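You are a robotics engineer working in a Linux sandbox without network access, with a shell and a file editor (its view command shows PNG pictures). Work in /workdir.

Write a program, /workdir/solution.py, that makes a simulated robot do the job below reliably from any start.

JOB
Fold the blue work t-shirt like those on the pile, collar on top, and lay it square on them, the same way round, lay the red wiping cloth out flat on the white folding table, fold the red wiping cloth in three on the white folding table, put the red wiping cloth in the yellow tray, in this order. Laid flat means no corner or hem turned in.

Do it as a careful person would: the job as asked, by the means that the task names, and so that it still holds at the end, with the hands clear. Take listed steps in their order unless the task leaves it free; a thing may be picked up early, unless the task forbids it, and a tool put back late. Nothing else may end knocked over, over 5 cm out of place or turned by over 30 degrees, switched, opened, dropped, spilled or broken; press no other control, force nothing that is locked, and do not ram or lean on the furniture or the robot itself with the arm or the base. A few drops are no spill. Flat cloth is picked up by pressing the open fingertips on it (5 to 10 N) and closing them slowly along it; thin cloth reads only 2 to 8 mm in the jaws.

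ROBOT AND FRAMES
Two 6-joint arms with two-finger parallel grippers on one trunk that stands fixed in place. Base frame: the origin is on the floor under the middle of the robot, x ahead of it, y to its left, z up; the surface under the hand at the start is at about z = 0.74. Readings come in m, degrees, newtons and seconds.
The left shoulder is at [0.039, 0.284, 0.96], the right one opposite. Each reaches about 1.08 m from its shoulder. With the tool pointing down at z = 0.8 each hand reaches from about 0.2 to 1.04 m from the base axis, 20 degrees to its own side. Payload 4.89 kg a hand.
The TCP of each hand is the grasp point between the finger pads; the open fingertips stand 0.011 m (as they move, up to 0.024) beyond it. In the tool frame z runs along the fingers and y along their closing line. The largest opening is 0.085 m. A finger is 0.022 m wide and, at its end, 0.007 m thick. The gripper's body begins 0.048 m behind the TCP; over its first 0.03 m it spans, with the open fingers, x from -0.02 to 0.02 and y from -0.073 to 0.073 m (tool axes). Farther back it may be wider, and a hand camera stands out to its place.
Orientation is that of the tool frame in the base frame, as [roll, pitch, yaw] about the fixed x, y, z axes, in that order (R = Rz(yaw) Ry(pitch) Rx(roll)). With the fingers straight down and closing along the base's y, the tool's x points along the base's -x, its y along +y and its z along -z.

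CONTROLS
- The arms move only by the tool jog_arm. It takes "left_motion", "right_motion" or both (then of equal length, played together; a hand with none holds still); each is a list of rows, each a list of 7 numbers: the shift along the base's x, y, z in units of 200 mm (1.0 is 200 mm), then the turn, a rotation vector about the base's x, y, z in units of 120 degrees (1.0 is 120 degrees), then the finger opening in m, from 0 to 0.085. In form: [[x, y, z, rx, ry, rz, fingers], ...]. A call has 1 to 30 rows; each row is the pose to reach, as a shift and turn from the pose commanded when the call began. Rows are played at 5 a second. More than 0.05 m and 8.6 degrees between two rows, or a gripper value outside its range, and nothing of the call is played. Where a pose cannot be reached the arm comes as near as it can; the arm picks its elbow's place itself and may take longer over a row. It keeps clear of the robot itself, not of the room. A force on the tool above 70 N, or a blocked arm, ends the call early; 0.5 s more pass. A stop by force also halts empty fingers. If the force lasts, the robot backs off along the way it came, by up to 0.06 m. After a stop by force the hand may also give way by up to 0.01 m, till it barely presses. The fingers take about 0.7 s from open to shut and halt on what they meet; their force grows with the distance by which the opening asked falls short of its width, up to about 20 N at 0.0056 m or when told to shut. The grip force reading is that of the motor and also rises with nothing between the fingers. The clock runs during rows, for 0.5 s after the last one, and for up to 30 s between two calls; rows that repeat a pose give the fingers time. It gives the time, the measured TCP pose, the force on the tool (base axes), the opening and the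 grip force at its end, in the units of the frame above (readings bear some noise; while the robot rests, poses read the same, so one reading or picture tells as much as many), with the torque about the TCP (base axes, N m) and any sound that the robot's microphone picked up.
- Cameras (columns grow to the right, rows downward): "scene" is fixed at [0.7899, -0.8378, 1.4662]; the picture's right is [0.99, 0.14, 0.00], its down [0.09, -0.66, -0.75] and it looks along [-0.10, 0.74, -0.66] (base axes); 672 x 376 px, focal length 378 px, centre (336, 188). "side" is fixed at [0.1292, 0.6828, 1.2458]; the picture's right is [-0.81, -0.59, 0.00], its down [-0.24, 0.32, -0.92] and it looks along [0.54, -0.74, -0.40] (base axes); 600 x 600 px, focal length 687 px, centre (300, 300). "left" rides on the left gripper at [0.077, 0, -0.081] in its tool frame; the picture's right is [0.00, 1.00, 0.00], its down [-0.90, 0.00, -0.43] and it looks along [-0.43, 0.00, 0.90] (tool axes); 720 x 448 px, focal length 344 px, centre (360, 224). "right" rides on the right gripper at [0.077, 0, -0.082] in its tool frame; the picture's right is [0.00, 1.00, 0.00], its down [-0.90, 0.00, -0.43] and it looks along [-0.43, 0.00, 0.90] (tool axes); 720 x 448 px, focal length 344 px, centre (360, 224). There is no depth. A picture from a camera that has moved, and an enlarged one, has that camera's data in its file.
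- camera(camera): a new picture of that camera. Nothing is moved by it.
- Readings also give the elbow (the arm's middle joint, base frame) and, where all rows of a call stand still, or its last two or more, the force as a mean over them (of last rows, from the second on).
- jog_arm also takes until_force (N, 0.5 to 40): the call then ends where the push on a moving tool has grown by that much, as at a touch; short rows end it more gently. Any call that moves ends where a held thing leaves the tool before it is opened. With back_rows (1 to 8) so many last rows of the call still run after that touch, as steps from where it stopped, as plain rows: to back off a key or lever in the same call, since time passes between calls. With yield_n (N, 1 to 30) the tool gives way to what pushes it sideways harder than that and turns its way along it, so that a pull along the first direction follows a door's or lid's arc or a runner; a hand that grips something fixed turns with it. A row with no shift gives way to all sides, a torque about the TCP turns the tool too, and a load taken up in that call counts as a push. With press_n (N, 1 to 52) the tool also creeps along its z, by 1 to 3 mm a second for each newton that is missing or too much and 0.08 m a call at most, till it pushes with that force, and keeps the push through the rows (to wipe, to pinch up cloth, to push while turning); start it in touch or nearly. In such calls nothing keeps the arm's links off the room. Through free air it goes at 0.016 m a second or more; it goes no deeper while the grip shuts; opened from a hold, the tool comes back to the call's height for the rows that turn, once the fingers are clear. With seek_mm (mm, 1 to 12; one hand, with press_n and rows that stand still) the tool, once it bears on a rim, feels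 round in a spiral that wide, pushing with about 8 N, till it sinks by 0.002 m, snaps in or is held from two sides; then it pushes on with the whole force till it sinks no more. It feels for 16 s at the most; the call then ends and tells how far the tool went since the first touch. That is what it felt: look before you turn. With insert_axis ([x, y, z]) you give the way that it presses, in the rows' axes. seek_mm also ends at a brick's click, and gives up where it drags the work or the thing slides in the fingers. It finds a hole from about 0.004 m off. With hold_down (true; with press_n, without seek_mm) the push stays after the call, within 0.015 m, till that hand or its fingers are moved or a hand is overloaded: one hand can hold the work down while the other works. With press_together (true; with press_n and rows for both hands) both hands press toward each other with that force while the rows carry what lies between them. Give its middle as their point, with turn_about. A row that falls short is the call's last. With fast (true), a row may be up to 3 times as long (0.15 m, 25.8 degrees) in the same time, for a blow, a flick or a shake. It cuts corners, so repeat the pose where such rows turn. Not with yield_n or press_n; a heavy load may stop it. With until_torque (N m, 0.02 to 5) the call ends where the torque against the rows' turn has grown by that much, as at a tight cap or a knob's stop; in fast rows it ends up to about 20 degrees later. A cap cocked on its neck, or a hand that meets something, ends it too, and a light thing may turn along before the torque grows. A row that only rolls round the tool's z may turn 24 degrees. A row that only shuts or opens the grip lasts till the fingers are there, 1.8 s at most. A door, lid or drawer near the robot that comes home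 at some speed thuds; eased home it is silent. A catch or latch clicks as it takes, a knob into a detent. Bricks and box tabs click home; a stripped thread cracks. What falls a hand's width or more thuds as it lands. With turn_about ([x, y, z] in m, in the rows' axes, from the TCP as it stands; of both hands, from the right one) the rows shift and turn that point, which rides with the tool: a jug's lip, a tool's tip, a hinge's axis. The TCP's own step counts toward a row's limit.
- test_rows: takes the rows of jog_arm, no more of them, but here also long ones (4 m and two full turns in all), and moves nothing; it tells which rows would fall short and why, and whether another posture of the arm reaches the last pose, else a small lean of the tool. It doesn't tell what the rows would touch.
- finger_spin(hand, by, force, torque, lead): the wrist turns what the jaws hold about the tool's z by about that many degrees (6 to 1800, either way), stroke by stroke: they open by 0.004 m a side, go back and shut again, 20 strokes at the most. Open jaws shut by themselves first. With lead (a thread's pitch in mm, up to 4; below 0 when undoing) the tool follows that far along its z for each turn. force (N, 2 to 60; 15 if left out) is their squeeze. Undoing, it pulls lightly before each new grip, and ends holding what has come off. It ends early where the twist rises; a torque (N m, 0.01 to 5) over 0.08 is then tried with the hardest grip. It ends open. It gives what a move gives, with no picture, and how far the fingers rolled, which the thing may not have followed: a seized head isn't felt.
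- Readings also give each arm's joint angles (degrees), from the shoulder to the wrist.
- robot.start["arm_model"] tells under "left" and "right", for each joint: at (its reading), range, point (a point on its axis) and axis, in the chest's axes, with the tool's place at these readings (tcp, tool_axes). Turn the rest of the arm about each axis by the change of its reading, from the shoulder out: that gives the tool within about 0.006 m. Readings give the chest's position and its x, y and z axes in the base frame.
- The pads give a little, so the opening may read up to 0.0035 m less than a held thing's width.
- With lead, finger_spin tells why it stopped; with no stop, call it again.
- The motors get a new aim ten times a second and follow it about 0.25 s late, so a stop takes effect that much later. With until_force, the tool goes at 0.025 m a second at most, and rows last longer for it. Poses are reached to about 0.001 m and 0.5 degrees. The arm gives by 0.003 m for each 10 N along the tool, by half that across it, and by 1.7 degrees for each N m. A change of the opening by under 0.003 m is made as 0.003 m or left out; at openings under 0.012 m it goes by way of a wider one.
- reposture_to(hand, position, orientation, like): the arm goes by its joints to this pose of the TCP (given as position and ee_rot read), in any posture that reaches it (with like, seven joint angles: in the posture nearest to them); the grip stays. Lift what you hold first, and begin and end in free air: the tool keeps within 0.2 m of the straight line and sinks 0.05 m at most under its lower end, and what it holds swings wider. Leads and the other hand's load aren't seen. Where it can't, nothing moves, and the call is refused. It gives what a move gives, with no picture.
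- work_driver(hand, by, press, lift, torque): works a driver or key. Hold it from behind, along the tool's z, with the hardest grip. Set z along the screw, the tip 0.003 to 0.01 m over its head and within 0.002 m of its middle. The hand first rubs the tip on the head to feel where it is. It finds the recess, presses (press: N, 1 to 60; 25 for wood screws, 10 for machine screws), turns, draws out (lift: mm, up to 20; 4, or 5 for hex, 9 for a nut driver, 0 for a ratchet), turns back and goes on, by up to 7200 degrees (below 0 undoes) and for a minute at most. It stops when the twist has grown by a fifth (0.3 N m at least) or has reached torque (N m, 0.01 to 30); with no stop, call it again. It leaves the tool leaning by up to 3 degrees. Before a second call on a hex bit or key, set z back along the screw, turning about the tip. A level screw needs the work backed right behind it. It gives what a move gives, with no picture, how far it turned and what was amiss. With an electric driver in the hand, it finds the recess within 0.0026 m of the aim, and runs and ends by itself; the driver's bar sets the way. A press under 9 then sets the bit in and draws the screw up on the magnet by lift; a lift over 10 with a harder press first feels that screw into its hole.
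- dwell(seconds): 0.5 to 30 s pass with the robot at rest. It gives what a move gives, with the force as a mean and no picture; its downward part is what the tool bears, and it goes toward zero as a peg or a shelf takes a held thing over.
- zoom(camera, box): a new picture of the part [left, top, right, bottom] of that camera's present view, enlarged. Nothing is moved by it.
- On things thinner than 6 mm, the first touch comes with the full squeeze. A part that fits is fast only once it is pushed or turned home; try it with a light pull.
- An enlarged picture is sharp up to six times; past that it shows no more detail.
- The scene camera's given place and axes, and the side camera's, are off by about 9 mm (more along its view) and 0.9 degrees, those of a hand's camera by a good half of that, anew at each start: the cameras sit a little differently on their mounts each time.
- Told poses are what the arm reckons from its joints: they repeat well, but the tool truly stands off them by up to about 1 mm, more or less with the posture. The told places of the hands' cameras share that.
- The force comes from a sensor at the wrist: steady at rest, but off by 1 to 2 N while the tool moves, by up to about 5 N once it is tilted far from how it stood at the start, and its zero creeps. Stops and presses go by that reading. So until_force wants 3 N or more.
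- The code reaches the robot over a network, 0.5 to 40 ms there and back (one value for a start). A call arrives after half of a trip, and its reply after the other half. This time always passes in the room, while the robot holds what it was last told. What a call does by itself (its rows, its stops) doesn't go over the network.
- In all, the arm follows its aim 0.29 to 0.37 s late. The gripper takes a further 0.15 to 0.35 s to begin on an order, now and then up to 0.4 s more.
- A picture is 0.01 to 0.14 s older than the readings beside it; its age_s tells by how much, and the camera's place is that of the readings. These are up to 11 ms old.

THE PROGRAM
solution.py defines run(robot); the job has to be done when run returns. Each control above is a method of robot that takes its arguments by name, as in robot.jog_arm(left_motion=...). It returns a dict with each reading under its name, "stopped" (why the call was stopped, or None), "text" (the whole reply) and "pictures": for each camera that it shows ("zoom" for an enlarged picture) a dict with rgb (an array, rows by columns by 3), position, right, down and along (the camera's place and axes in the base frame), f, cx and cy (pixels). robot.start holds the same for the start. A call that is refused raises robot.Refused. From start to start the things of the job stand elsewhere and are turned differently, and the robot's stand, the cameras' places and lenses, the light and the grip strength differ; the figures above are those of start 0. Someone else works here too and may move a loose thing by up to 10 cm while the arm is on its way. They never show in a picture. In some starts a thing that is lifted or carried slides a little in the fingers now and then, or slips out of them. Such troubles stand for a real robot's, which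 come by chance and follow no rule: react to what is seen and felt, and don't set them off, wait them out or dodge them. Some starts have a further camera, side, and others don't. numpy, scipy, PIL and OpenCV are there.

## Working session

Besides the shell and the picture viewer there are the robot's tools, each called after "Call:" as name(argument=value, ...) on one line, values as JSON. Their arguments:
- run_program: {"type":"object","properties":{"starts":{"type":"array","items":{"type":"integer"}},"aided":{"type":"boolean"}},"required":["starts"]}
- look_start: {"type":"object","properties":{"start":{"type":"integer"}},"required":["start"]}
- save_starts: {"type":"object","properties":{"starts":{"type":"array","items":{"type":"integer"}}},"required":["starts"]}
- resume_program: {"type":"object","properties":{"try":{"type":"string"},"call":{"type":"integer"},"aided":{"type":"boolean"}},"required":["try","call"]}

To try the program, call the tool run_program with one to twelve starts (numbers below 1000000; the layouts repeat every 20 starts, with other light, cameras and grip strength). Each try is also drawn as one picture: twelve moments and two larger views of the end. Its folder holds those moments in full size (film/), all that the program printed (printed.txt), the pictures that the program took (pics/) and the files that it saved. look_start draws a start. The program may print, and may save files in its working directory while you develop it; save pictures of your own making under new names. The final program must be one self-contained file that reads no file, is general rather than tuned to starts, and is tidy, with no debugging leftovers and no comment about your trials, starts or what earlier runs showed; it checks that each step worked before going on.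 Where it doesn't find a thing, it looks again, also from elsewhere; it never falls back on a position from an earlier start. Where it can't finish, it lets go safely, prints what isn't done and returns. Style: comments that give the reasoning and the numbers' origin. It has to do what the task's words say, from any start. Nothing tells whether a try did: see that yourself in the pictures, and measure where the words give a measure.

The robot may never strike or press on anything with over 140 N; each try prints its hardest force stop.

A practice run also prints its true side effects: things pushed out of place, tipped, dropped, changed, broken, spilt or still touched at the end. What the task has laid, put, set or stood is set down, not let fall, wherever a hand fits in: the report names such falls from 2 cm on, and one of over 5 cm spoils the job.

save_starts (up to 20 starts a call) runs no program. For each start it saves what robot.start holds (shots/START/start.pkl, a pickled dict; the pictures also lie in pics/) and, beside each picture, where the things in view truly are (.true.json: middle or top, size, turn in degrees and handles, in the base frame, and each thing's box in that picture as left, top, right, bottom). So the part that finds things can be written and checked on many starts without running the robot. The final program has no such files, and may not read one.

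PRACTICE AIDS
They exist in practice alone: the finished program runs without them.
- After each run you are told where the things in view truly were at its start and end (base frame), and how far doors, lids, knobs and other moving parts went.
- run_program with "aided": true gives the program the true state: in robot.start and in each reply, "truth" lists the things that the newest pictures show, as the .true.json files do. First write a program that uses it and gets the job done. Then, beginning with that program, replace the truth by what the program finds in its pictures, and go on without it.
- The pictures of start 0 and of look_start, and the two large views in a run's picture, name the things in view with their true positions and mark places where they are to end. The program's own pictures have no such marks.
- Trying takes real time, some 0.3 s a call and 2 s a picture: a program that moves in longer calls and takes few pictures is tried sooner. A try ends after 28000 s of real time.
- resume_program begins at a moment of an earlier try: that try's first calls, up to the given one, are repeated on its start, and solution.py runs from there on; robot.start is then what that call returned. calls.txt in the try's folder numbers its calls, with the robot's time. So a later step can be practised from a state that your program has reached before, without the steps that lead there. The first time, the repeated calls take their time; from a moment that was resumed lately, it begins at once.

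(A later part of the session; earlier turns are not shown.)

View /workdir/dev/scenes0.png

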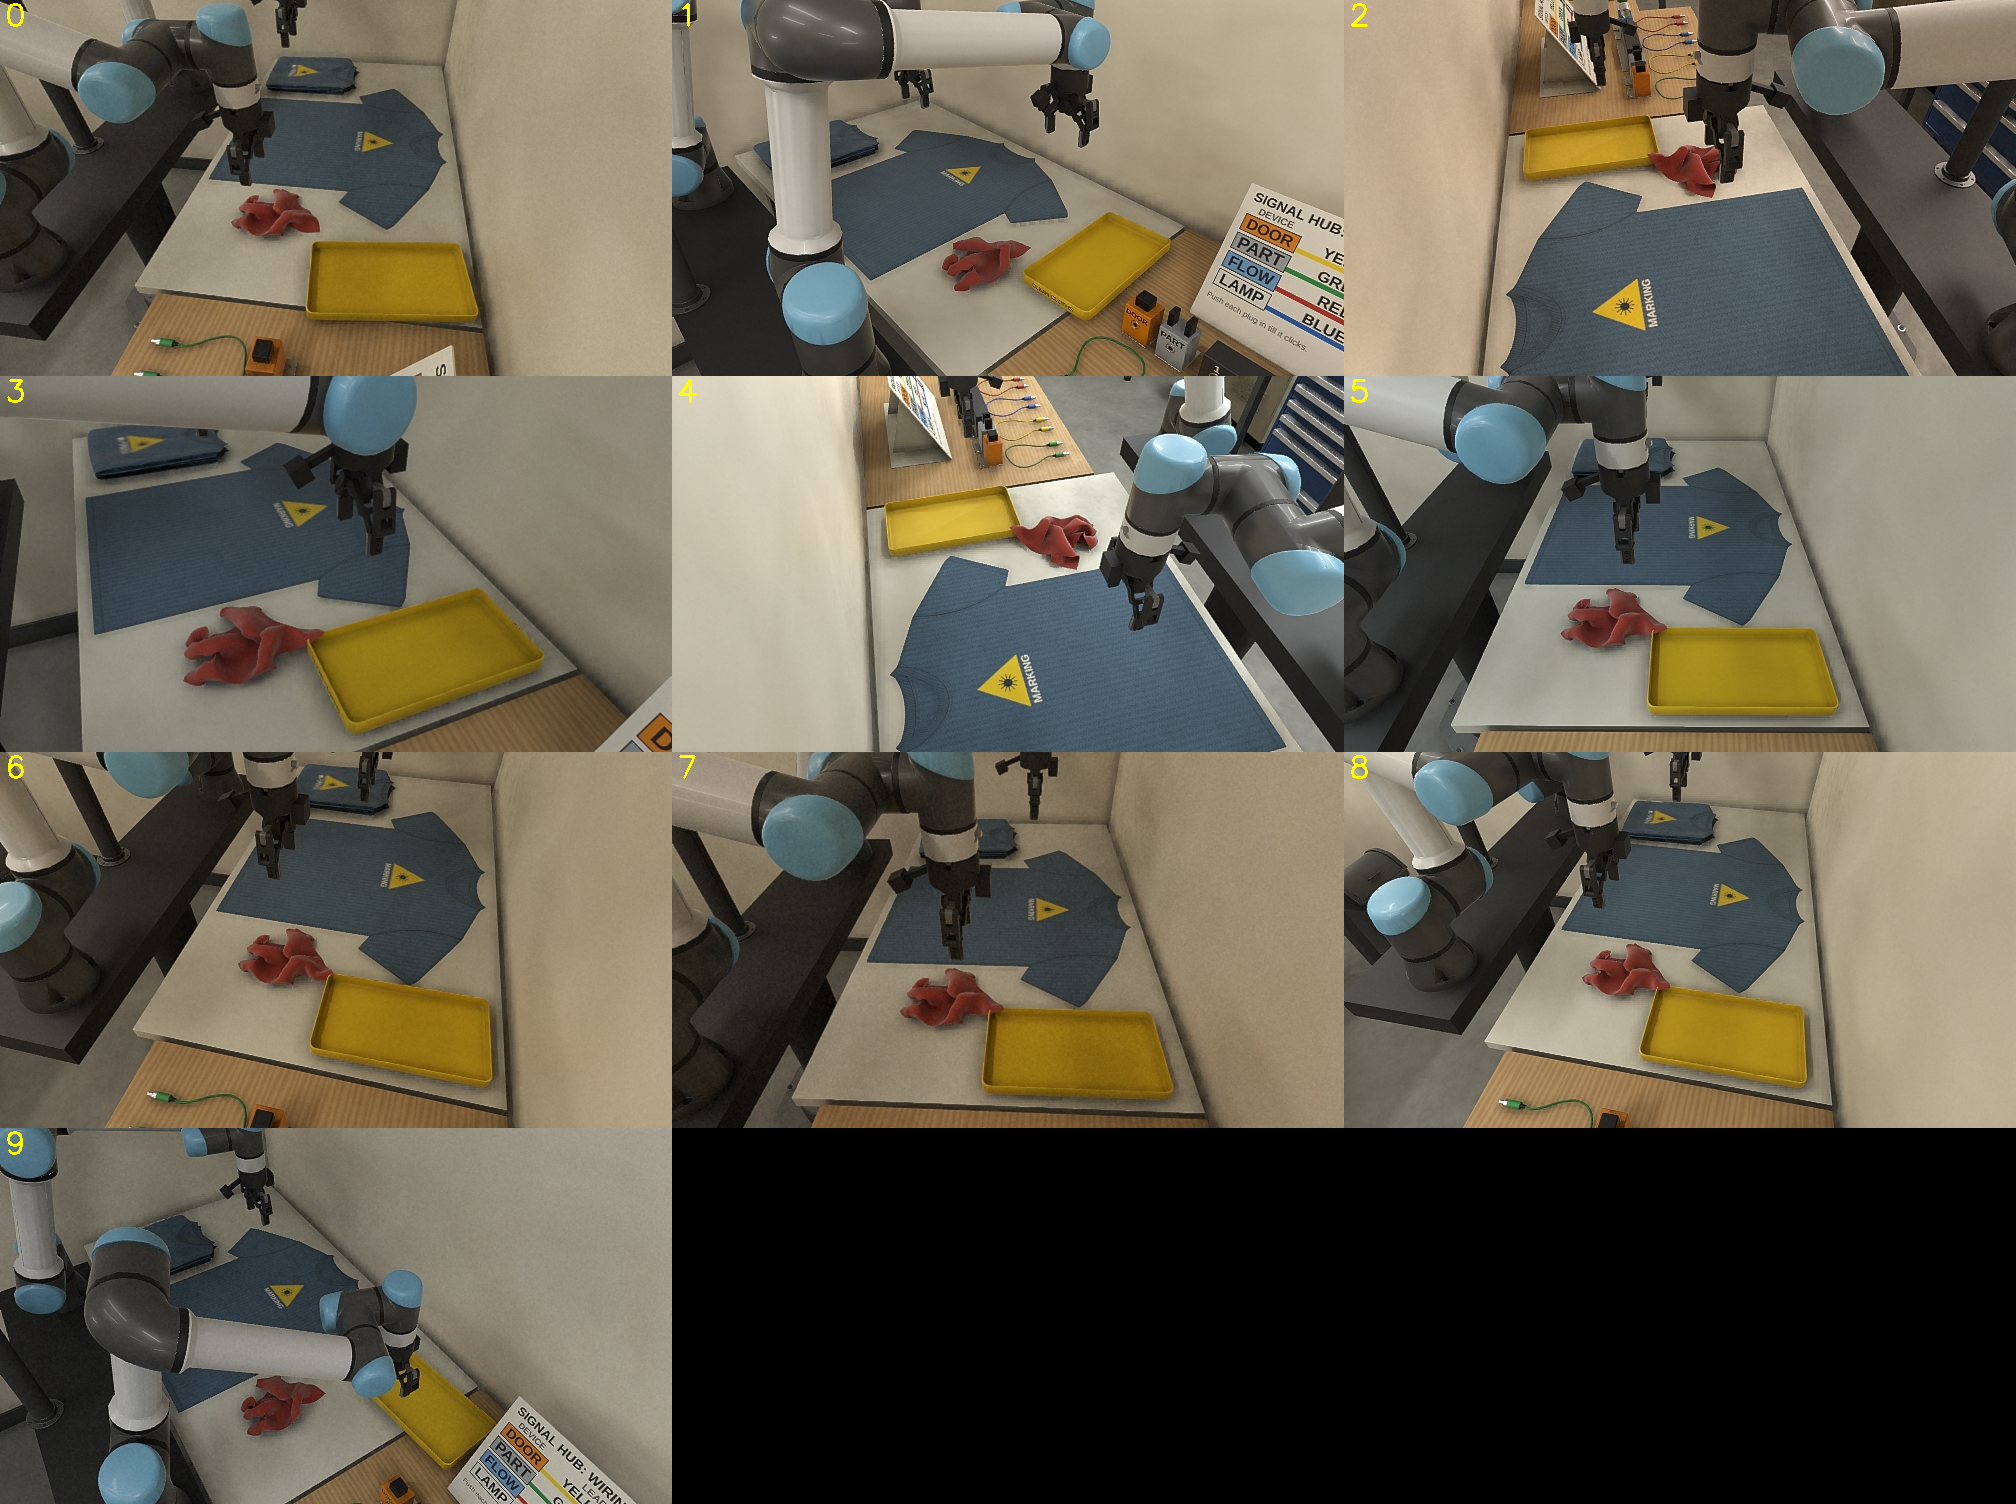

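View /workdir/dev/scenes1.png

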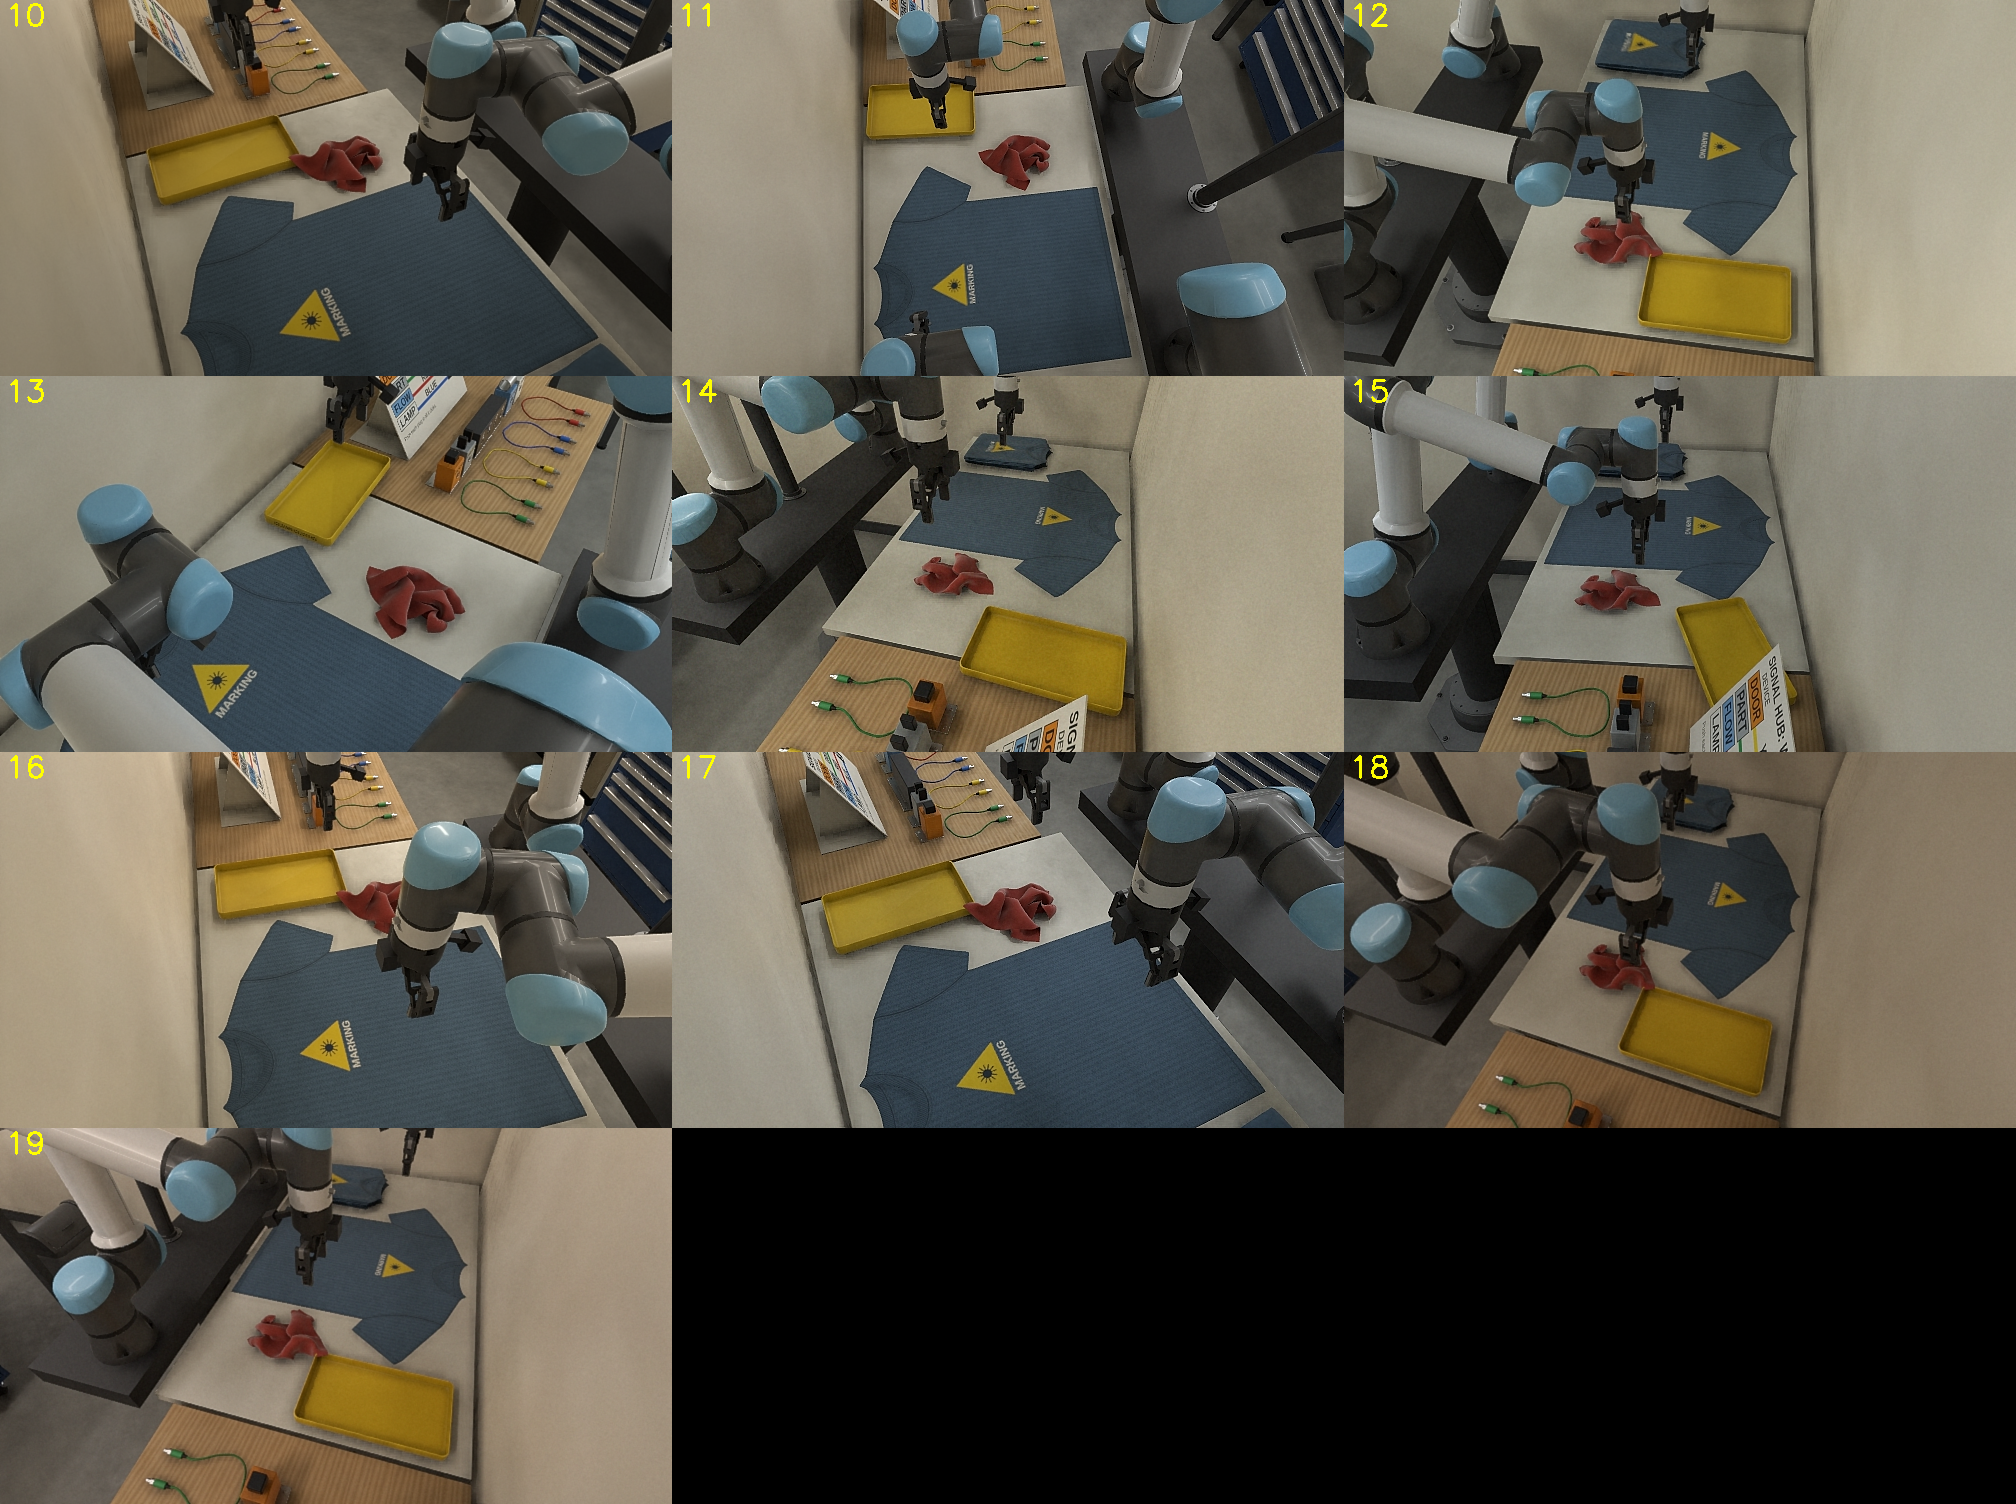

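```bash
cd /workdir; python3 -c "
import json,glob,numpy as np
for s in range(20):
    T={}
    for f in glob.glob(f'shots/{s}/pics/*.true.json'):
        for t in json.load(open(f))['things']: T[t['name']]=t
    print('---',s, [k for k in T])
    for k in ['blue work t-shirt','red wiping cloth','white folding table','yellow tray']:
        if k in T: print('   ',{a:b for a,b in T[k].items() if a not in('box','corners','tilt')})
"
```

```text
--- 0 ['blue work t-shirt', 'red wiping cloth', 'white folding table', 'wiper tray', 'green plug', 'yellow tray', 'green lead']
    {'name': 'blue work t-shirt', 'centre': [0.668, 0.21, 0.742], 'top_z': 0.746, 'own_corners': [[0.301, 0.459, 0.742], [0.301, -0.039, 0.742], [0.85, -0.152, 0.741], [0.85, 0.572, 0.741]], 'lies_open': 1.0, 'neck': [0.982, 0.21, 0.742]}
    {'name': 'red wiping cloth', 'centre': [0.533, -0.16, 0.756], 'top_z': 0.793, 'own_corners': [[0.472, -0.106, 0.741], [0.426, -0.196, 0.741], [0.664, -0.199, 0.741], [0.529, -0.052, 0.741]], 'lies_open': 0.34}
    {'name': 'white folding table', 'top': [0.655, 0.212, 0.74], 'size': [1.225, 0.74], 'yaw': 90.0}
    {'name': 'yellow tray', 'centre': [0.839, -0.328, 0.755], 'size': [0.19, 0.35, 0.03], 'yaw': -83.0, 'foot_top_z': [0.74, 0.77]}
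--- 1 ['blue work t-shirt', 'red wiping cloth', 'white folding table', 'wiper tray', 'yellow tray']
    {'name': 'blue work t-shirt', 'centre': [0.618, 0.11, 0.742], 'top_z': 0.746, 'own_corners': [[0.251, 0.359, 0.742], [0.251, -0.139, 0.742], [0.8, -0.252, 0.741], [0.8, 0.472, 0.741]], 'lies_open': 1.0, 'neck': [0.932, 0.11, 0.742]}
    {'name': 'red wiping cloth', 'centre': [0.483, -0.26, 0.756], 'top_z': 0.793, 'own_corners': [[0.422, -0.206, 0.741], [0.376, -0.296, 0.741], [0.614, -0.299, 0.741], [0.479, -0.152, 0.741]], 'lies_open': 0.34}
    {'name': 'white folding table', 'top': [0.605, 0.112, 0.74], 'size': [1.225, 0.74], 'yaw': 90.0}
    {'name': 'yellow tray', 'centre': [0.688, -0.458, 0.755], 'size': [0.19, 0.35, 0.03], 'yaw': -86.0, 'foot_top_z': [0.74, 0.77]}
--- 2 ['blue work t-shirt', 'red wiping cloth', 'white folding table', 'wiper tray', 'yellow tray', 'green lead']
    {'name': 'blue work t-shirt', 'centre': [0.618, 0.16, 0.742], 'top_z': 0.746, 'own_corners': [[0.251, 0.409, 0.742], [0.251, -0.089, 0.742], [0.801, -0.202, 0.741], [0.8, 0.522, 0.741]], 'lies_open': 1.0, 'neck': [0.931, 0.16, 0.742]}
    {'name': 'red wiping cloth', 'centre': [0.482, -0.21, 0.757], 'top_z': 0.793, 'own_corners': [[0.422, -0.155, 0.741], [0.376, -0.246, 0.741], [0.614, -0.257, 0.773], [0.478, -0.1, 0.741]], 'lies_open': 0.33}
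    {'name': 'white folding table', 'top': [0.605, 0.163, 0.74], 'size': [1.225, 0.74], 'yaw': 90.0}
    {'name': 'yellow tray', 'centre': [0.755, -0.345, 0.755], 'size': [0.19, 0.35, 0.03], 'yaw': -90.0, 'foot_top_z': [0.74, 0.77]}
--- 3 ['blue work t-shirt', 'red wiping cloth', 'white folding table', 'wiper tray', 'yellow tray', 'green lead']
    {'name': 'blue work t-shirt', 'centre': [0.668, 0.26, 0.742], 'top_z': 0.746, 'own_corners': [[0.301, 0.509, 0.742], [0.301, 0.011, 0.742], [0.85, -0.102, 0.741], [0.85, 0.622, 0.741]], 'lies_open': 1.0, 'neck': [0.982, 0.26, 0.742]}
    {'name': 'red wiping cloth', 'centre': [0.532, -0.11, 0.757], 'top_z': 0.793, 'own_corners': [[0.472, -0.055, 0.741], [0.426, -0.146, 0.741], [0.664, -0.157, 0.773], [0.528, 0.0, 0.741]], 'lies_open': 0.33}
    {'name': 'white folding table', 'top': [0.655, 0.262, 0.74], 'size': [1.225, 0.74], 'yaw': 90.0}
    {'name': 'yellow tray', 'centre': [0.805, -0.245, 0.755], 'size': [0.19, 0.35, 0.03], 'yaw': -90.0, 'foot_top_z': [0.74, 0.77]}
--- 4 ['blue work t-shirt', 'red wiping cloth', 'white folding table', 'wiper tray', 'yellow tray', 'green lead', 'green plug']
    {'name': 'blue work t-shirt', 'centre': [0.618, 0.16, 0.742], 'top_z': 0.746, 'own_corners': [[0.251, 0.409, 0.742], [0.251, -0.089, 0.742], [0.8, -0.202, 0.741], [0.8, 0.522, 0.741]], 'lies_open': 1.0, 'neck': [0.932, 0.16, 0.742]}
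    {'name': 'red wiping cloth', 'centre': [0.482, -0.21, 0.757], 'top_z': 0.793, 'own_corners': [[0.422, -0.155, 0.741], [0.376, -0.246, 0.741], [0.614, -0.257, 0.773], [0.478, -0.1, 0.741]], 'lies_open': 0.33}
    {'name': 'white folding table', 'top': [0.605, 0.162, 0.74], 'size': [1.225, 0.74], 'yaw': 90.0}
    {'name': 'yellow tray', 'centre': [0.755, -0.345, 0.755], 'size': [0.19, 0.35, 0.03], 'yaw': -90.0, 'foot_top_z': [0.74, 0.77]}
--- 5 ['blue work t-shirt', 'red wiping cloth', 'white folding table', 'wiper tray', 'yellow tray', 'green lead']
    {'name': 'blue work t-shirt', 'centre': [0.618, 0.16, 0.742], 'top_z': 0.746, 'own_corners': [[0.251, 0.409, 0.742], [0.251, -0.089, 0.742], [0.8, -0.202, 0.741], [0.8, 0.522, 0.741]], 'lies_open': 1.0, 'neck': [0.932, 0.16, 0.742]}
    {'name': 'red wiping cloth', 'centre': [0.482, -0.21, 0.757], 'top_z': 0.793, 'own_corners': [[0.422, -0.155, 0.741], [0.376, -0.246, 0.741], [0.614, -0.257, 0.773], [0.478, -0.1, 0.741]], 'lies_open': 0.33}
    {'name': 'white folding table', 'top': [0.605, 0.162, 0.74], 'size': [1.225, 0.74], 'yaw': 90.0}
    {'name': 'yellow tray', 'centre': [0.755, -0.345, 0.755], 'size': [0.19, 0.35, 0.03], 'yaw': -90.0, 'foot_top_z': [0.74, 0.77]}
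--- 6 ['blue work t-shirt', 'red wiping cloth', 'white folding table', 'wiper tray', 'yellow tray']
    {'name': 'blue work t-shirt', 'centre': [0.618, 0.16, 0.742], 'top_z': 0.746, 'own_corners': [[0.251, 0.409, 0.742], [0.251, -0.089, 0.742], [0.8, -0.202, 0.741], [0.8, 0.522, 0.741]], 'lies_open': 1.0, 'neck': [0.932, 0.16, 0.742]}
    {'name': 'red wiping cloth', 'centre': [0.481, -0.21, 0.757], 'top_z': 0.793, 'own_corners': [[0.422, -0.155, 0.741], [0.376, -0.246, 0.741], [0.612, -0.251, 0.773], [0.479, -0.102, 0.741]], 'lies_open': 0.33}
    {'name': 'white folding table', 'top': [0.605, 0.162, 0.74], 'size': [1.225, 0.74], 'yaw': 90.0}
    {'name': 'yellow tray', 'centre': [0.776, -0.336, 0.755], 'size': [0.19, 0.35, 0.03], 'yaw': -89.0, 'foot_top_z': [0.74, 0.77]}
--- 7 ['blue work t-shirt', 'red wiping cloth', 'white folding table', 'wiper tray', 'yellow tray', 'green lead', 'green plug']
    {'name': 'blue work t-shirt', 'centre': [0.618, 0.21, 0.742], 'top_z': 0.746, 'own_corners': [[0.251, 0.459, 0.742], [0.251, -0.039, 0.742], [0.8, -0.152, 0.741], [0.8, 0.572, 0.741]], 'lies_open': 1.0, 'neck': [0.932, 0.21, 0.742]}
    {'name': 'red wiping cloth', 'centre': [0.482, -0.16, 0.757], 'top_z': 0.793, 'own_corners': [[0.422, -0.105, 0.741], [0.376, -0.196, 0.741], [0.614, -0.207, 0.773], [0.478, -0.05, 0.741]], 'lies_open': 0.33}
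    {'name': 'white folding table', 'top': [0.605, 0.212, 0.74], 'size': [1.225, 0.74], 'yaw': 90.0}
    {'name': 'yellow tray', 'centre': [0.755, -0.295, 0.755], 'size': [0.19, 0.35, 0.03], 'yaw': -90.0, 'foot_top_z': [0.74, 0.77]}
--- 8 ['blue work t-shirt', 'red wiping cloth', 'white folding table', 'wiper tray', 'yellow tray']
    {'name': 'blue work t-shirt', 'centre': [0.618, 0.06, 0.742], 'top_z': 0.746, 'own_corners': [[0.251, 0.309, 0.742], [0.251, -0.189, 0.742], [0.801, -0.302, 0.741], [0.8, 0.422, 0.741]], 'lies_open': 1.0, 'neck': [0.931, 0.06, 0.742]}
    {'name': 'red wiping cloth', 'centre': [0.482, -0.31, 0.757], 'top_z': 0.793, 'own_corners': [[0.422, -0.255, 0.741], [0.376, -0.346, 0.741], [0.614, -0.357, 0.773], [0.478, -0.2, 0.741]], 'lies_open': 0.33}
    {'name': 'white folding table', 'top': [0.605, 0.063, 0.74], 'size': [1.225, 0.74], 'yaw': 90.0}
    {'name': 'yellow tray', 'centre': [0.755, -0.445, 0.755], 'size': [0.19, 0.35, 0.03], 'yaw': -90.0, 'foot_top_z': [0.74, 0.77]}
--- 9 ['blue work t-shirt', 'red wiping cloth', 'white folding table', 'wiper tray', 'yellow tray', 'green lead']
    {'name': 'blue work t-shirt', 'centre': [0.568, 0.11, 0.742], 'top_z': 0.746, 'own_corners': [[0.201, 0.359, 0.742], [0.201, -0.139, 0.742], [0.75, -0.252, 0.741], [0.75, 0.472, 0.741]], 'lies_open': 1.0, 'neck': [0.882, 0.11, 0.742]}
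    {'name': 'red wiping cloth', 'centre': [0.433, -0.26, 0.756], 'top_z': 0.793, 'own_corners': [[0.372, -0.206, 0.741], [0.326, -0.296, 0.741], [0.564, -0.299, 0.741], [0.429, -0.152, 0.741]], 'lies_open': 0.34}
    {'name': 'white folding table', 'top': [0.555, 0.112, 0.74], 'size': [1.225, 0.74], 'yaw': 90.0}
    {'name': 'yellow tray', 'centre': [0.762, -0.474, 0.755], 'size': [0.19, 0.35, 0.03], 'yaw': 5.0, 'foot_top_z': [0.74, 0.77]}
--- 10 ['blue work t-shirt', 'red wiping cloth', 'white folding table', 'wiper tray', 'yellow tray', 'green lead', 'green plug']
    {'name': 'blue work t-shirt', 'centre': [0.668, 0.16, 0.742], 'top_z': 0.746, 'own_corners': [[0.301, 0.409, 0.742], [0.301, -0.089, 0.742], [0.85, -0.202, 0.741], [0.85, 0.522, 0.741]], 'lies_open': 1.0, 'neck': [0.982, 0.16, 0.742]}
    {'name': 'red wiping cloth', 'centre': [0.532, -0.21, 0.757], 'top_z': 0.793, 'own_corners': [[0.472, -0.155, 0.741], [0.426, -0.246, 0.741], [0.664, -0.257, 0.773], [0.528, -0.1, 0.741]], 'lies_open': 0.33}
    {'name': 'white folding table', 'top': [0.655, 0.162, 0.74], 'size': [1.225, 0.74], 'yaw': 90.0}
    {'name': 'yellow tray', 'centre': [0.805, -0.345, 0.755], 'size': [0.19, 0.35, 0.03], 'yaw': -90.0, 'foot_top_z': [0.74, 0.77]}
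--- 11 ['blue work t-shirt', 'red wiping cloth', 'white folding table', 'wiper tray', 'yellow tray']
    {'name': 'blue work t-shirt', 'centre': [0.568, 0.16, 0.742], 'top_z': 0.746, 'own_corners': [[0.201, 0.409, 0.742], [0.201, -0.089, 0.742], [0.75, -0.202, 0.741], [0.75, 0.522, 0.741]], 'lies_open': 1.0, 'neck': [0.882, 0.16, 0.742]}
    {'name': 'red wiping cloth', 'centre': [0.433, -0.21, 0.756], 'top_z': 0.793, 'own_corners': [[0.372, -0.156, 0.741], [0.326, -0.246, 0.741], [0.564, -0.249, 0.741], [0.429, -0.102, 0.741]], 'lies_open': 0.34}
    {'name': 'white folding table', 'top': [0.555, 0.162, 0.74], 'size': [1.225, 0.74], 'yaw': 90.0}
    {'name': 'yellow tray', 'centre': [0.735, -0.417, 0.755], 'size': [0.19, 0.35, 0.03], 'yaw': -94.0, 'foot_top_z': [0.74, 0.77]}
--- 12 ['blue work t-shirt', 'red wiping cloth', 'white folding table', 'wiper tray', 'yellow tray', 'folded blue t-shirt', 'green lead', 'green plug']
    {'name': 'blue work t-shirt', 'centre': [0.718, 0.21, 0.742], 'top_z': 0.746, 'own_corners': [[0.351, 0.459, 0.742], [0.351, -0.039, 0.742], [0.9, -0.152, 0.741], [0.9, 0.572, 0.741]], 'lies_open': 1.0, 'neck': [1.032, 0.21, 0.742]}
    {'name': 'red wiping cloth', 'centre': [0.582, -0.16, 0.757], 'top_z': 0.793, 'own_corners': [[0.522, -0.105, 0.741], [0.476, -0.196, 0.741], [0.714, -0.207, 0.773], [0.578, -0.05, 0.741]], 'lies_open': 0.33}
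    {'name': 'white folding table', 'top': [0.705, 0.212, 0.74], 'size': [1.225, 0.74], 'yaw': 90.0}
    {'name': 'yellow tray', 'centre': [0.855, -0.295, 0.755], 'size': [0.19, 0.35, 0.03], 'yaw': -90.0, 'foot_top_z': [0.74, 0.77]}
--- 13 ['blue work t-shirt', 'red wiping cloth', 'white folding table', 'wiper tray', 'yellow tray']
    {'name': 'blue work t-shirt', 'centre': [0.568, 0.11, 0.742], 'top_z': 0.746, 'own_corners': [[0.201, 0.359, 0.742], [0.201, -0.139, 0.742], [0.75, -0.252, 0.741], [0.75, 0.472, 0.741]], 'lies_open': 1.0, 'neck': [0.882, 0.11, 0.742]}
    {'name': 'red wiping cloth', 'centre': [0.433, -0.26, 0.756], 'top_z': 0.793, 'own_corners': [[0.372, -0.206, 0.741], [0.326, -0.296, 0.741], [0.564, -0.299, 0.741], [0.429, -0.152, 0.741]], 'lies_open': 0.34}
    {'name': 'white folding table', 'top': [0.555, 0.112, 0.74], 'size': [1.225, 0.74], 'yaw': 90.0}
    {'name': 'yellow tray', 'centre': [0.774, -0.466, 0.755], 'size': [0.19, 0.35, 0.03], 'yaw': -177.0, 'foot_top_z': [0.74, 0.77]}
--- 14 ['blue work t-shirt', 'red wiping cloth', 'white folding table', 'wiper tray', 'yellow tray', 'green lead', 'green plug', 'folded blue t-shirt']
    {'name': 'blue work t-shirt', 'centre': [0.718, 0.16, 0.742], 'top_z': 0.746, 'own_corners': [[0.351, 0.409, 0.742], [0.351, -0.089, 0.742], [0.901, -0.202, 0.741], [0.9, 0.522, 0.741]], 'lies_open': 1.0, 'neck': [1.031, 0.16, 0.742]}
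    {'name': 'red wiping cloth', 'centre': [0.583, -0.209, 0.756], 'top_z': 0.793, 'own_corners': [[0.522, -0.156, 0.741], [0.476, -0.246, 0.741], [0.714, -0.249, 0.741], [0.579, -0.102, 0.741]], 'lies_open': 0.34}
    {'name': 'white folding table', 'top': [0.705, 0.163, 0.74], 'size': [1.225, 0.74], 'yaw': 90.0}
    {'name': 'yellow tray', 'centre': [0.883, -0.418, 0.755], 'size': [0.19, 0.35, 0.03], 'yaw': 87.0, 'foot_top_z': [0.74, 0.77]}
--- 15 ['blue work t-shirt', 'red wiping cloth', 'white folding table', 'wiper tray', 'yellow tray', 'green lead', 'green plug']
    {'name': 'blue work t-shirt', 'centre': [0.668, 0.21, 0.742], 'top_z': 0.746, 'own_corners': [[0.301, 0.459, 0.742], [0.301, -0.039, 0.742], [0.851, -0.152, 0.741], [0.85, 0.572, 0.741]], 'lies_open': 1.0, 'neck': [0.981, 0.21, 0.742]}
    {'name': 'red wiping cloth', 'centre': [0.533, -0.159, 0.756], 'top_z': 0.793, 'own_corners': [[0.472, -0.106, 0.741], [0.426, -0.196, 0.741], [0.664, -0.199, 0.741], [0.529, -0.052, 0.741]], 'lies_open': 0.34}
    {'name': 'white folding table', 'top': [0.655, 0.213, 0.74], 'size': [1.225, 0.74], 'yaw': 90.0}
    {'name': 'yellow tray', 'centre': [0.847, -0.373, 0.755], 'size': [0.19, 0.35, 0.03], 'yaw': 18.0, 'foot_top_z': [0.74, 0.77]}
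--- 16 ['blue work t-shirt', 'red wiping cloth', 'white folding table', 'wiper tray', 'yellow tray', 'green lead', 'green plug']
    {'name': 'blue work t-shirt', 'centre': [0.618, 0.06, 0.742], 'top_z': 0.746, 'own_corners': [[0.251, 0.309, 0.742], [0.251, -0.189, 0.742], [0.8, -0.302, 0.741], [0.8, 0.422, 0.741]], 'lies_open': 1.0, 'neck': [0.932, 0.06, 0.742]}
    {'name': 'red wiping cloth', 'centre': [0.482, -0.31, 0.757], 'top_z': 0.793, 'own_corners': [[0.422, -0.255, 0.741], [0.376, -0.346, 0.741], [0.614, -0.357, 0.773], [0.478, -0.2, 0.741]], 'lies_open': 0.33}
    {'name': 'white folding table', 'top': [0.605, 0.062, 0.74], 'size': [1.225, 0.74], 'yaw': 90.0}
    {'name': 'yellow tray', 'centre': [0.755, -0.445, 0.755], 'size': [0.19, 0.35, 0.03], 'yaw': -90.0, 'foot_top_z': [0.74, 0.77]}
--- 17 ['blue work t-shirt', 'red wiping cloth', 'white folding table', 'wiper tray', 'yellow tray']
    {'name': 'blue work t-shirt', 'centre': [0.668, 0.16, 0.742], 'top_z': 0.746, 'own_corners': [[0.301, 0.409, 0.742], [0.301, -0.089, 0.742], [0.85, -0.202, 0.741], [0.85, 0.522, 0.741]], 'lies_open': 1.0, 'neck': [0.982, 0.16, 0.742]}
    {'name': 'red wiping cloth', 'centre': [0.532, -0.21, 0.757], 'top_z': 0.793, 'own_corners': [[0.472, -0.155, 0.741], [0.426, -0.246, 0.741], [0.664, -0.257, 0.773], [0.528, -0.1, 0.741]], 'lies_open': 0.33}
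    {'name': 'white folding table', 'top': [0.655, 0.162, 0.74], 'size': [1.225, 0.74], 'yaw': 90.0}
    {'name': 'yellow tray', 'centre': [0.805, -0.345, 0.755], 'size': [0.19, 0.35, 0.03], 'yaw': -90.0, 'foot_top_z': [0.74, 0.77]}
--- 18 ['blue work t-shirt', 'red wiping cloth', 'white folding table', 'wiper tray', 'yellow tray']
    {'name': 'blue work t-shirt', 'centre': [0.618, 0.16, 0.742], 'top_z': 0.746, 'own_corners': [[0.251, 0.409, 0.742], [0.251, -0.089, 0.742], [0.801, -0.202, 0.741], [0.8, 0.522, 0.741]], 'lies_open': 1.0, 'neck': [0.931, 0.16, 0.742]}
    {'name': 'red wiping cloth', 'centre': [0.482, -0.21, 0.757], 'top_z': 0.793, 'own_corners': [[0.422, -0.155, 0.741], [0.376, -0.246, 0.741], [0.614, -0.257, 0.773], [0.478, -0.1, 0.741]], 'lies_open': 0.33}
    {'name': 'white folding table', 'top': [0.605, 0.163, 0.74], 'size': [1.225, 0.74], 'yaw': 90.0}
    {'name': 'yellow tray', 'centre': [0.755, -0.345, 0.755], 'size': [0.19, 0.35, 0.03], 'yaw': -90.0, 'foot_top_z': [0.74, 0.77]}
--- 19 ['blue work t-shirt', 'red wiping cloth', 'white folding table', 'wiper tray', 'yellow tray']
    {'name': 'blue work t-shirt', 'centre': [0.568, 0.11, 0.742], 'top_z': 0.746, 'own_corners': [[0.201, 0.359, 0.742], [0.201, -0.139, 0.742], [0.75, -0.252, 0.741], [0.75, 0.472, 0.741]], 'lies_open': 1.0, 'neck': [0.882, 0.11, 0.742]}
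    {'name': 'red wiping cloth', 'centre': [0.432, -0.26, 0.757], 'top_z': 0.793, 'own_corners': [[0.372, -0.205, 0.741], [0.326, -0.296, 0.741], [0.564, -0.307, 0.773], [0.428, -0.15, 0.741]], 'lies_open': 0.33}
    {'name': 'white folding table', 'top': [0.555, 0.112, 0.74], 'size': [1.225, 0.74], 'yaw': 90.0}
    {'name': 'yellow tray', 'centre': [0.705, -0.395, 0.755], 'size': [0.19, 0.35, 0.03], 'yaw': -90.0, 'foot_top_z': [0.74, 0.77]}
```

```bash
cd /workdir; python3 -c "
import json,glob,numpy as np
for s in (12,14):
    for f in glob.glob(f'shots/{s}/pics/*.true.json'):
        for t in json.load(open(f))['things']:
            if 'folded' in t['name'] : print(s,f,t)
import pickle,cv2
ims=[]
for s in range(20):
    d=pickle.load(open(f'shots/{s}/start.pkl','rb'))
    p=d['pictures']
    print(s,np.round(p['side']['position'],2),p['side']['f'],p['side']['rgb'].shape)
    im=cv2.resize(p['side']['rgb'][...,::-1],(380,380)).copy()
    cv2.putText(im,str(s),(5,25),0,1,(0,255,255),2)
    ims.append(im)
cv2.imwrite(f'dev/sides.png',np.vstack([np.hstack(ims[i*5:i*5+5]) for i in range(4)]))
"
```

```text
12 shots/12/pics/000_side.true.json {'name': 'folded blue t-shirt', 'centre': [0.539, 0.655, 0.769], 'size': [0.286, 0.372, 0.02], 'yaw': -90.0, 'tilt': 0, 'foot_top_z': [0.76, 0.779], 'box': [0, 252, 139, 309]}
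12 shots/12/pics/000_side.true.json {'name': 'folded blue t-shirt', 'centre': [0.545, 0.661, 0.75], 'size': [0.286, 0.372, 0.02], 'yaw': -93.0, 'tilt': 0, 'foot_top_z': [0.74, 0.76], 'box': [0, 265, 141, 315]}
12 shots/12/pics/000_scene.true.json {'name': 'folded blue t-shirt', 'centre': [0.539, 0.655, 0.769], 'size': [0.286, 0.372, 0.02], 'yaw': -90.0, 'tilt': 0, 'foot_top_z': [0.76, 0.779], 'box': [251, 19, 360, 74]}
12 shots/12/pics/000_scene.true.json {'name': 'folded blue t-shirt', 'centre': [0.545, 0.661, 0.75], 'size': [0.286, 0.372, 0.02], 'yaw': -93.0, 'tilt': 0, 'foot_top_z': [0.74, 0.76], 'box': [253, 41, 362, 79]}
12 shots/12/pics/000_right.true.json {'name': 'folded blue t-shirt', 'centre': [0.539, 0.655, 0.769], 'size': [0.286, 0.372, 0.02], 'yaw': -90.0, 'tilt': 0, 'foot_top_z': [0.76, 0.779]}
12 shots/12/pics/000_right.true.json {'name': 'folded blue t-shirt', 'centre': [0.545, 0.661, 0.75], 'size': [0.286, 0.372, 0.02], 'yaw': -93.0, 'tilt': 0, 'foot_top_z': [0.74, 0.76]}
12 shots/12/pics/000_left.true.json {'name': 'folded blue t-shirt', 'centre': [0.539, 0.655, 0.769], 'size': [0.286, 0.372, 0.02], 'yaw': -90.0, 'tilt': 0, 'foot_top_z': [0.76, 0.779], 'box': [584, 0, 720, 151]}
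12 shots/12/pics/000_left.true.json {'name': 'folded blue t-shirt', 'centre': [0.545, 0.661, 0.75], 'size': [0.286, 0.372, 0.02], 'yaw': -93.0, 'tilt': 0, 'foot_top_z': [0.74, 0.76], 'box': [571, 0, 720, 148]}
14 shots/14/pics/000_side.true.json {'name': 'folded blue t-shirt', 'centre': [0.555, 0.613, 0.769], 'size': [0.286, 0.372, 0.02], 'yaw': -89.0, 'tilt': 0, 'foot_top_z': [0.76, 0.779], 'box': [0, 266, 126, 317]}
14 shots/14/pics/000_scene.true.json {'name': 'folded blue t-shirt', 'centre': [0.555, 0.613, 0.769], 'size': [0.286, 0.372, 0.02], 'yaw': -89.0, 'tilt': 0, 'foot_top_z': [0.76, 0.779], 'box': [292, 57, 380, 92]}
14 shots/14/pics/000_right.true.json {'name': 'folded blue t-shirt', 'centre': [0.555, 0.613, 0.769], 'size': [0.286, 0.372, 0.02], 'yaw': -89.0, 'tilt': 0, 'foot_top_z': [0.76, 0.779]}
14 shots/14/pics/000_left.true.json {'name': 'folded blue t-shirt', 'centre': [0.555, 0.613, 0.769], 'size': [0.286, 0.372, 0.02], 'yaw': -89.0, 'tilt': 0, 'foot_top_z': [0.76, 0.779], 'box': [611, 0, 720, 249]}
0 [0.13 0.68 1.25] 687.3 (600, 600, 3)
1 [ 0.41 -1.05  1.16] 608.3 (600, 600, 3)
2 [-0.01 -0.69  1.19] 581.1 (600, 600, 3)
3 [-0.35 -1.79  1.55] 824.2 (600, 600, 3)
4 [ 0.01 -0.72  1.17] 574.2 (600, 600, 3)
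5 [ 0.09 -0.81  1.09] 519.5 (600, 600, 3)
6 [-0.16 -1.02  1.24] 712.0 (600, 600, 3)
7 [0.03 0.68 1.16] 656.5 (600, 600, 3)
8 [-0.06 -1.22  1.14] 719.4 (600, 600, 3)
9 [ 0.26 -1.11  1.17] 740.6 (600, 600, 3)
10 [ 0.15 -0.81  1.14] 521.7 (600, 600, 3)
11 [ 0.11 -0.94  1.06] 499.7 (600, 600, 3)
12 [ 0.23 -0.75  1.22] 527.7 (600, 600, 3)
13 [ 0.09 -1.04  1.06] 666.0 (600, 600, 3)
14 [-0.02 -1.12  1.3 ] 681.7 (600, 600, 3)
15 [ 0.22 -0.95  1.2 ] 695.0 (600, 600, 3)
16 [-0.08 -0.72  1.15] 582.9 (600, 600, 3)
17 [ 0.04 -1.13  1.23] 733.5 (600, 600, 3)
18 [ 0.15 -1.2   1.3 ] 764.3 (600, 600, 3)
19 [ 0.11 -0.83  1.29] 526.0 (600, 600, 3)
```

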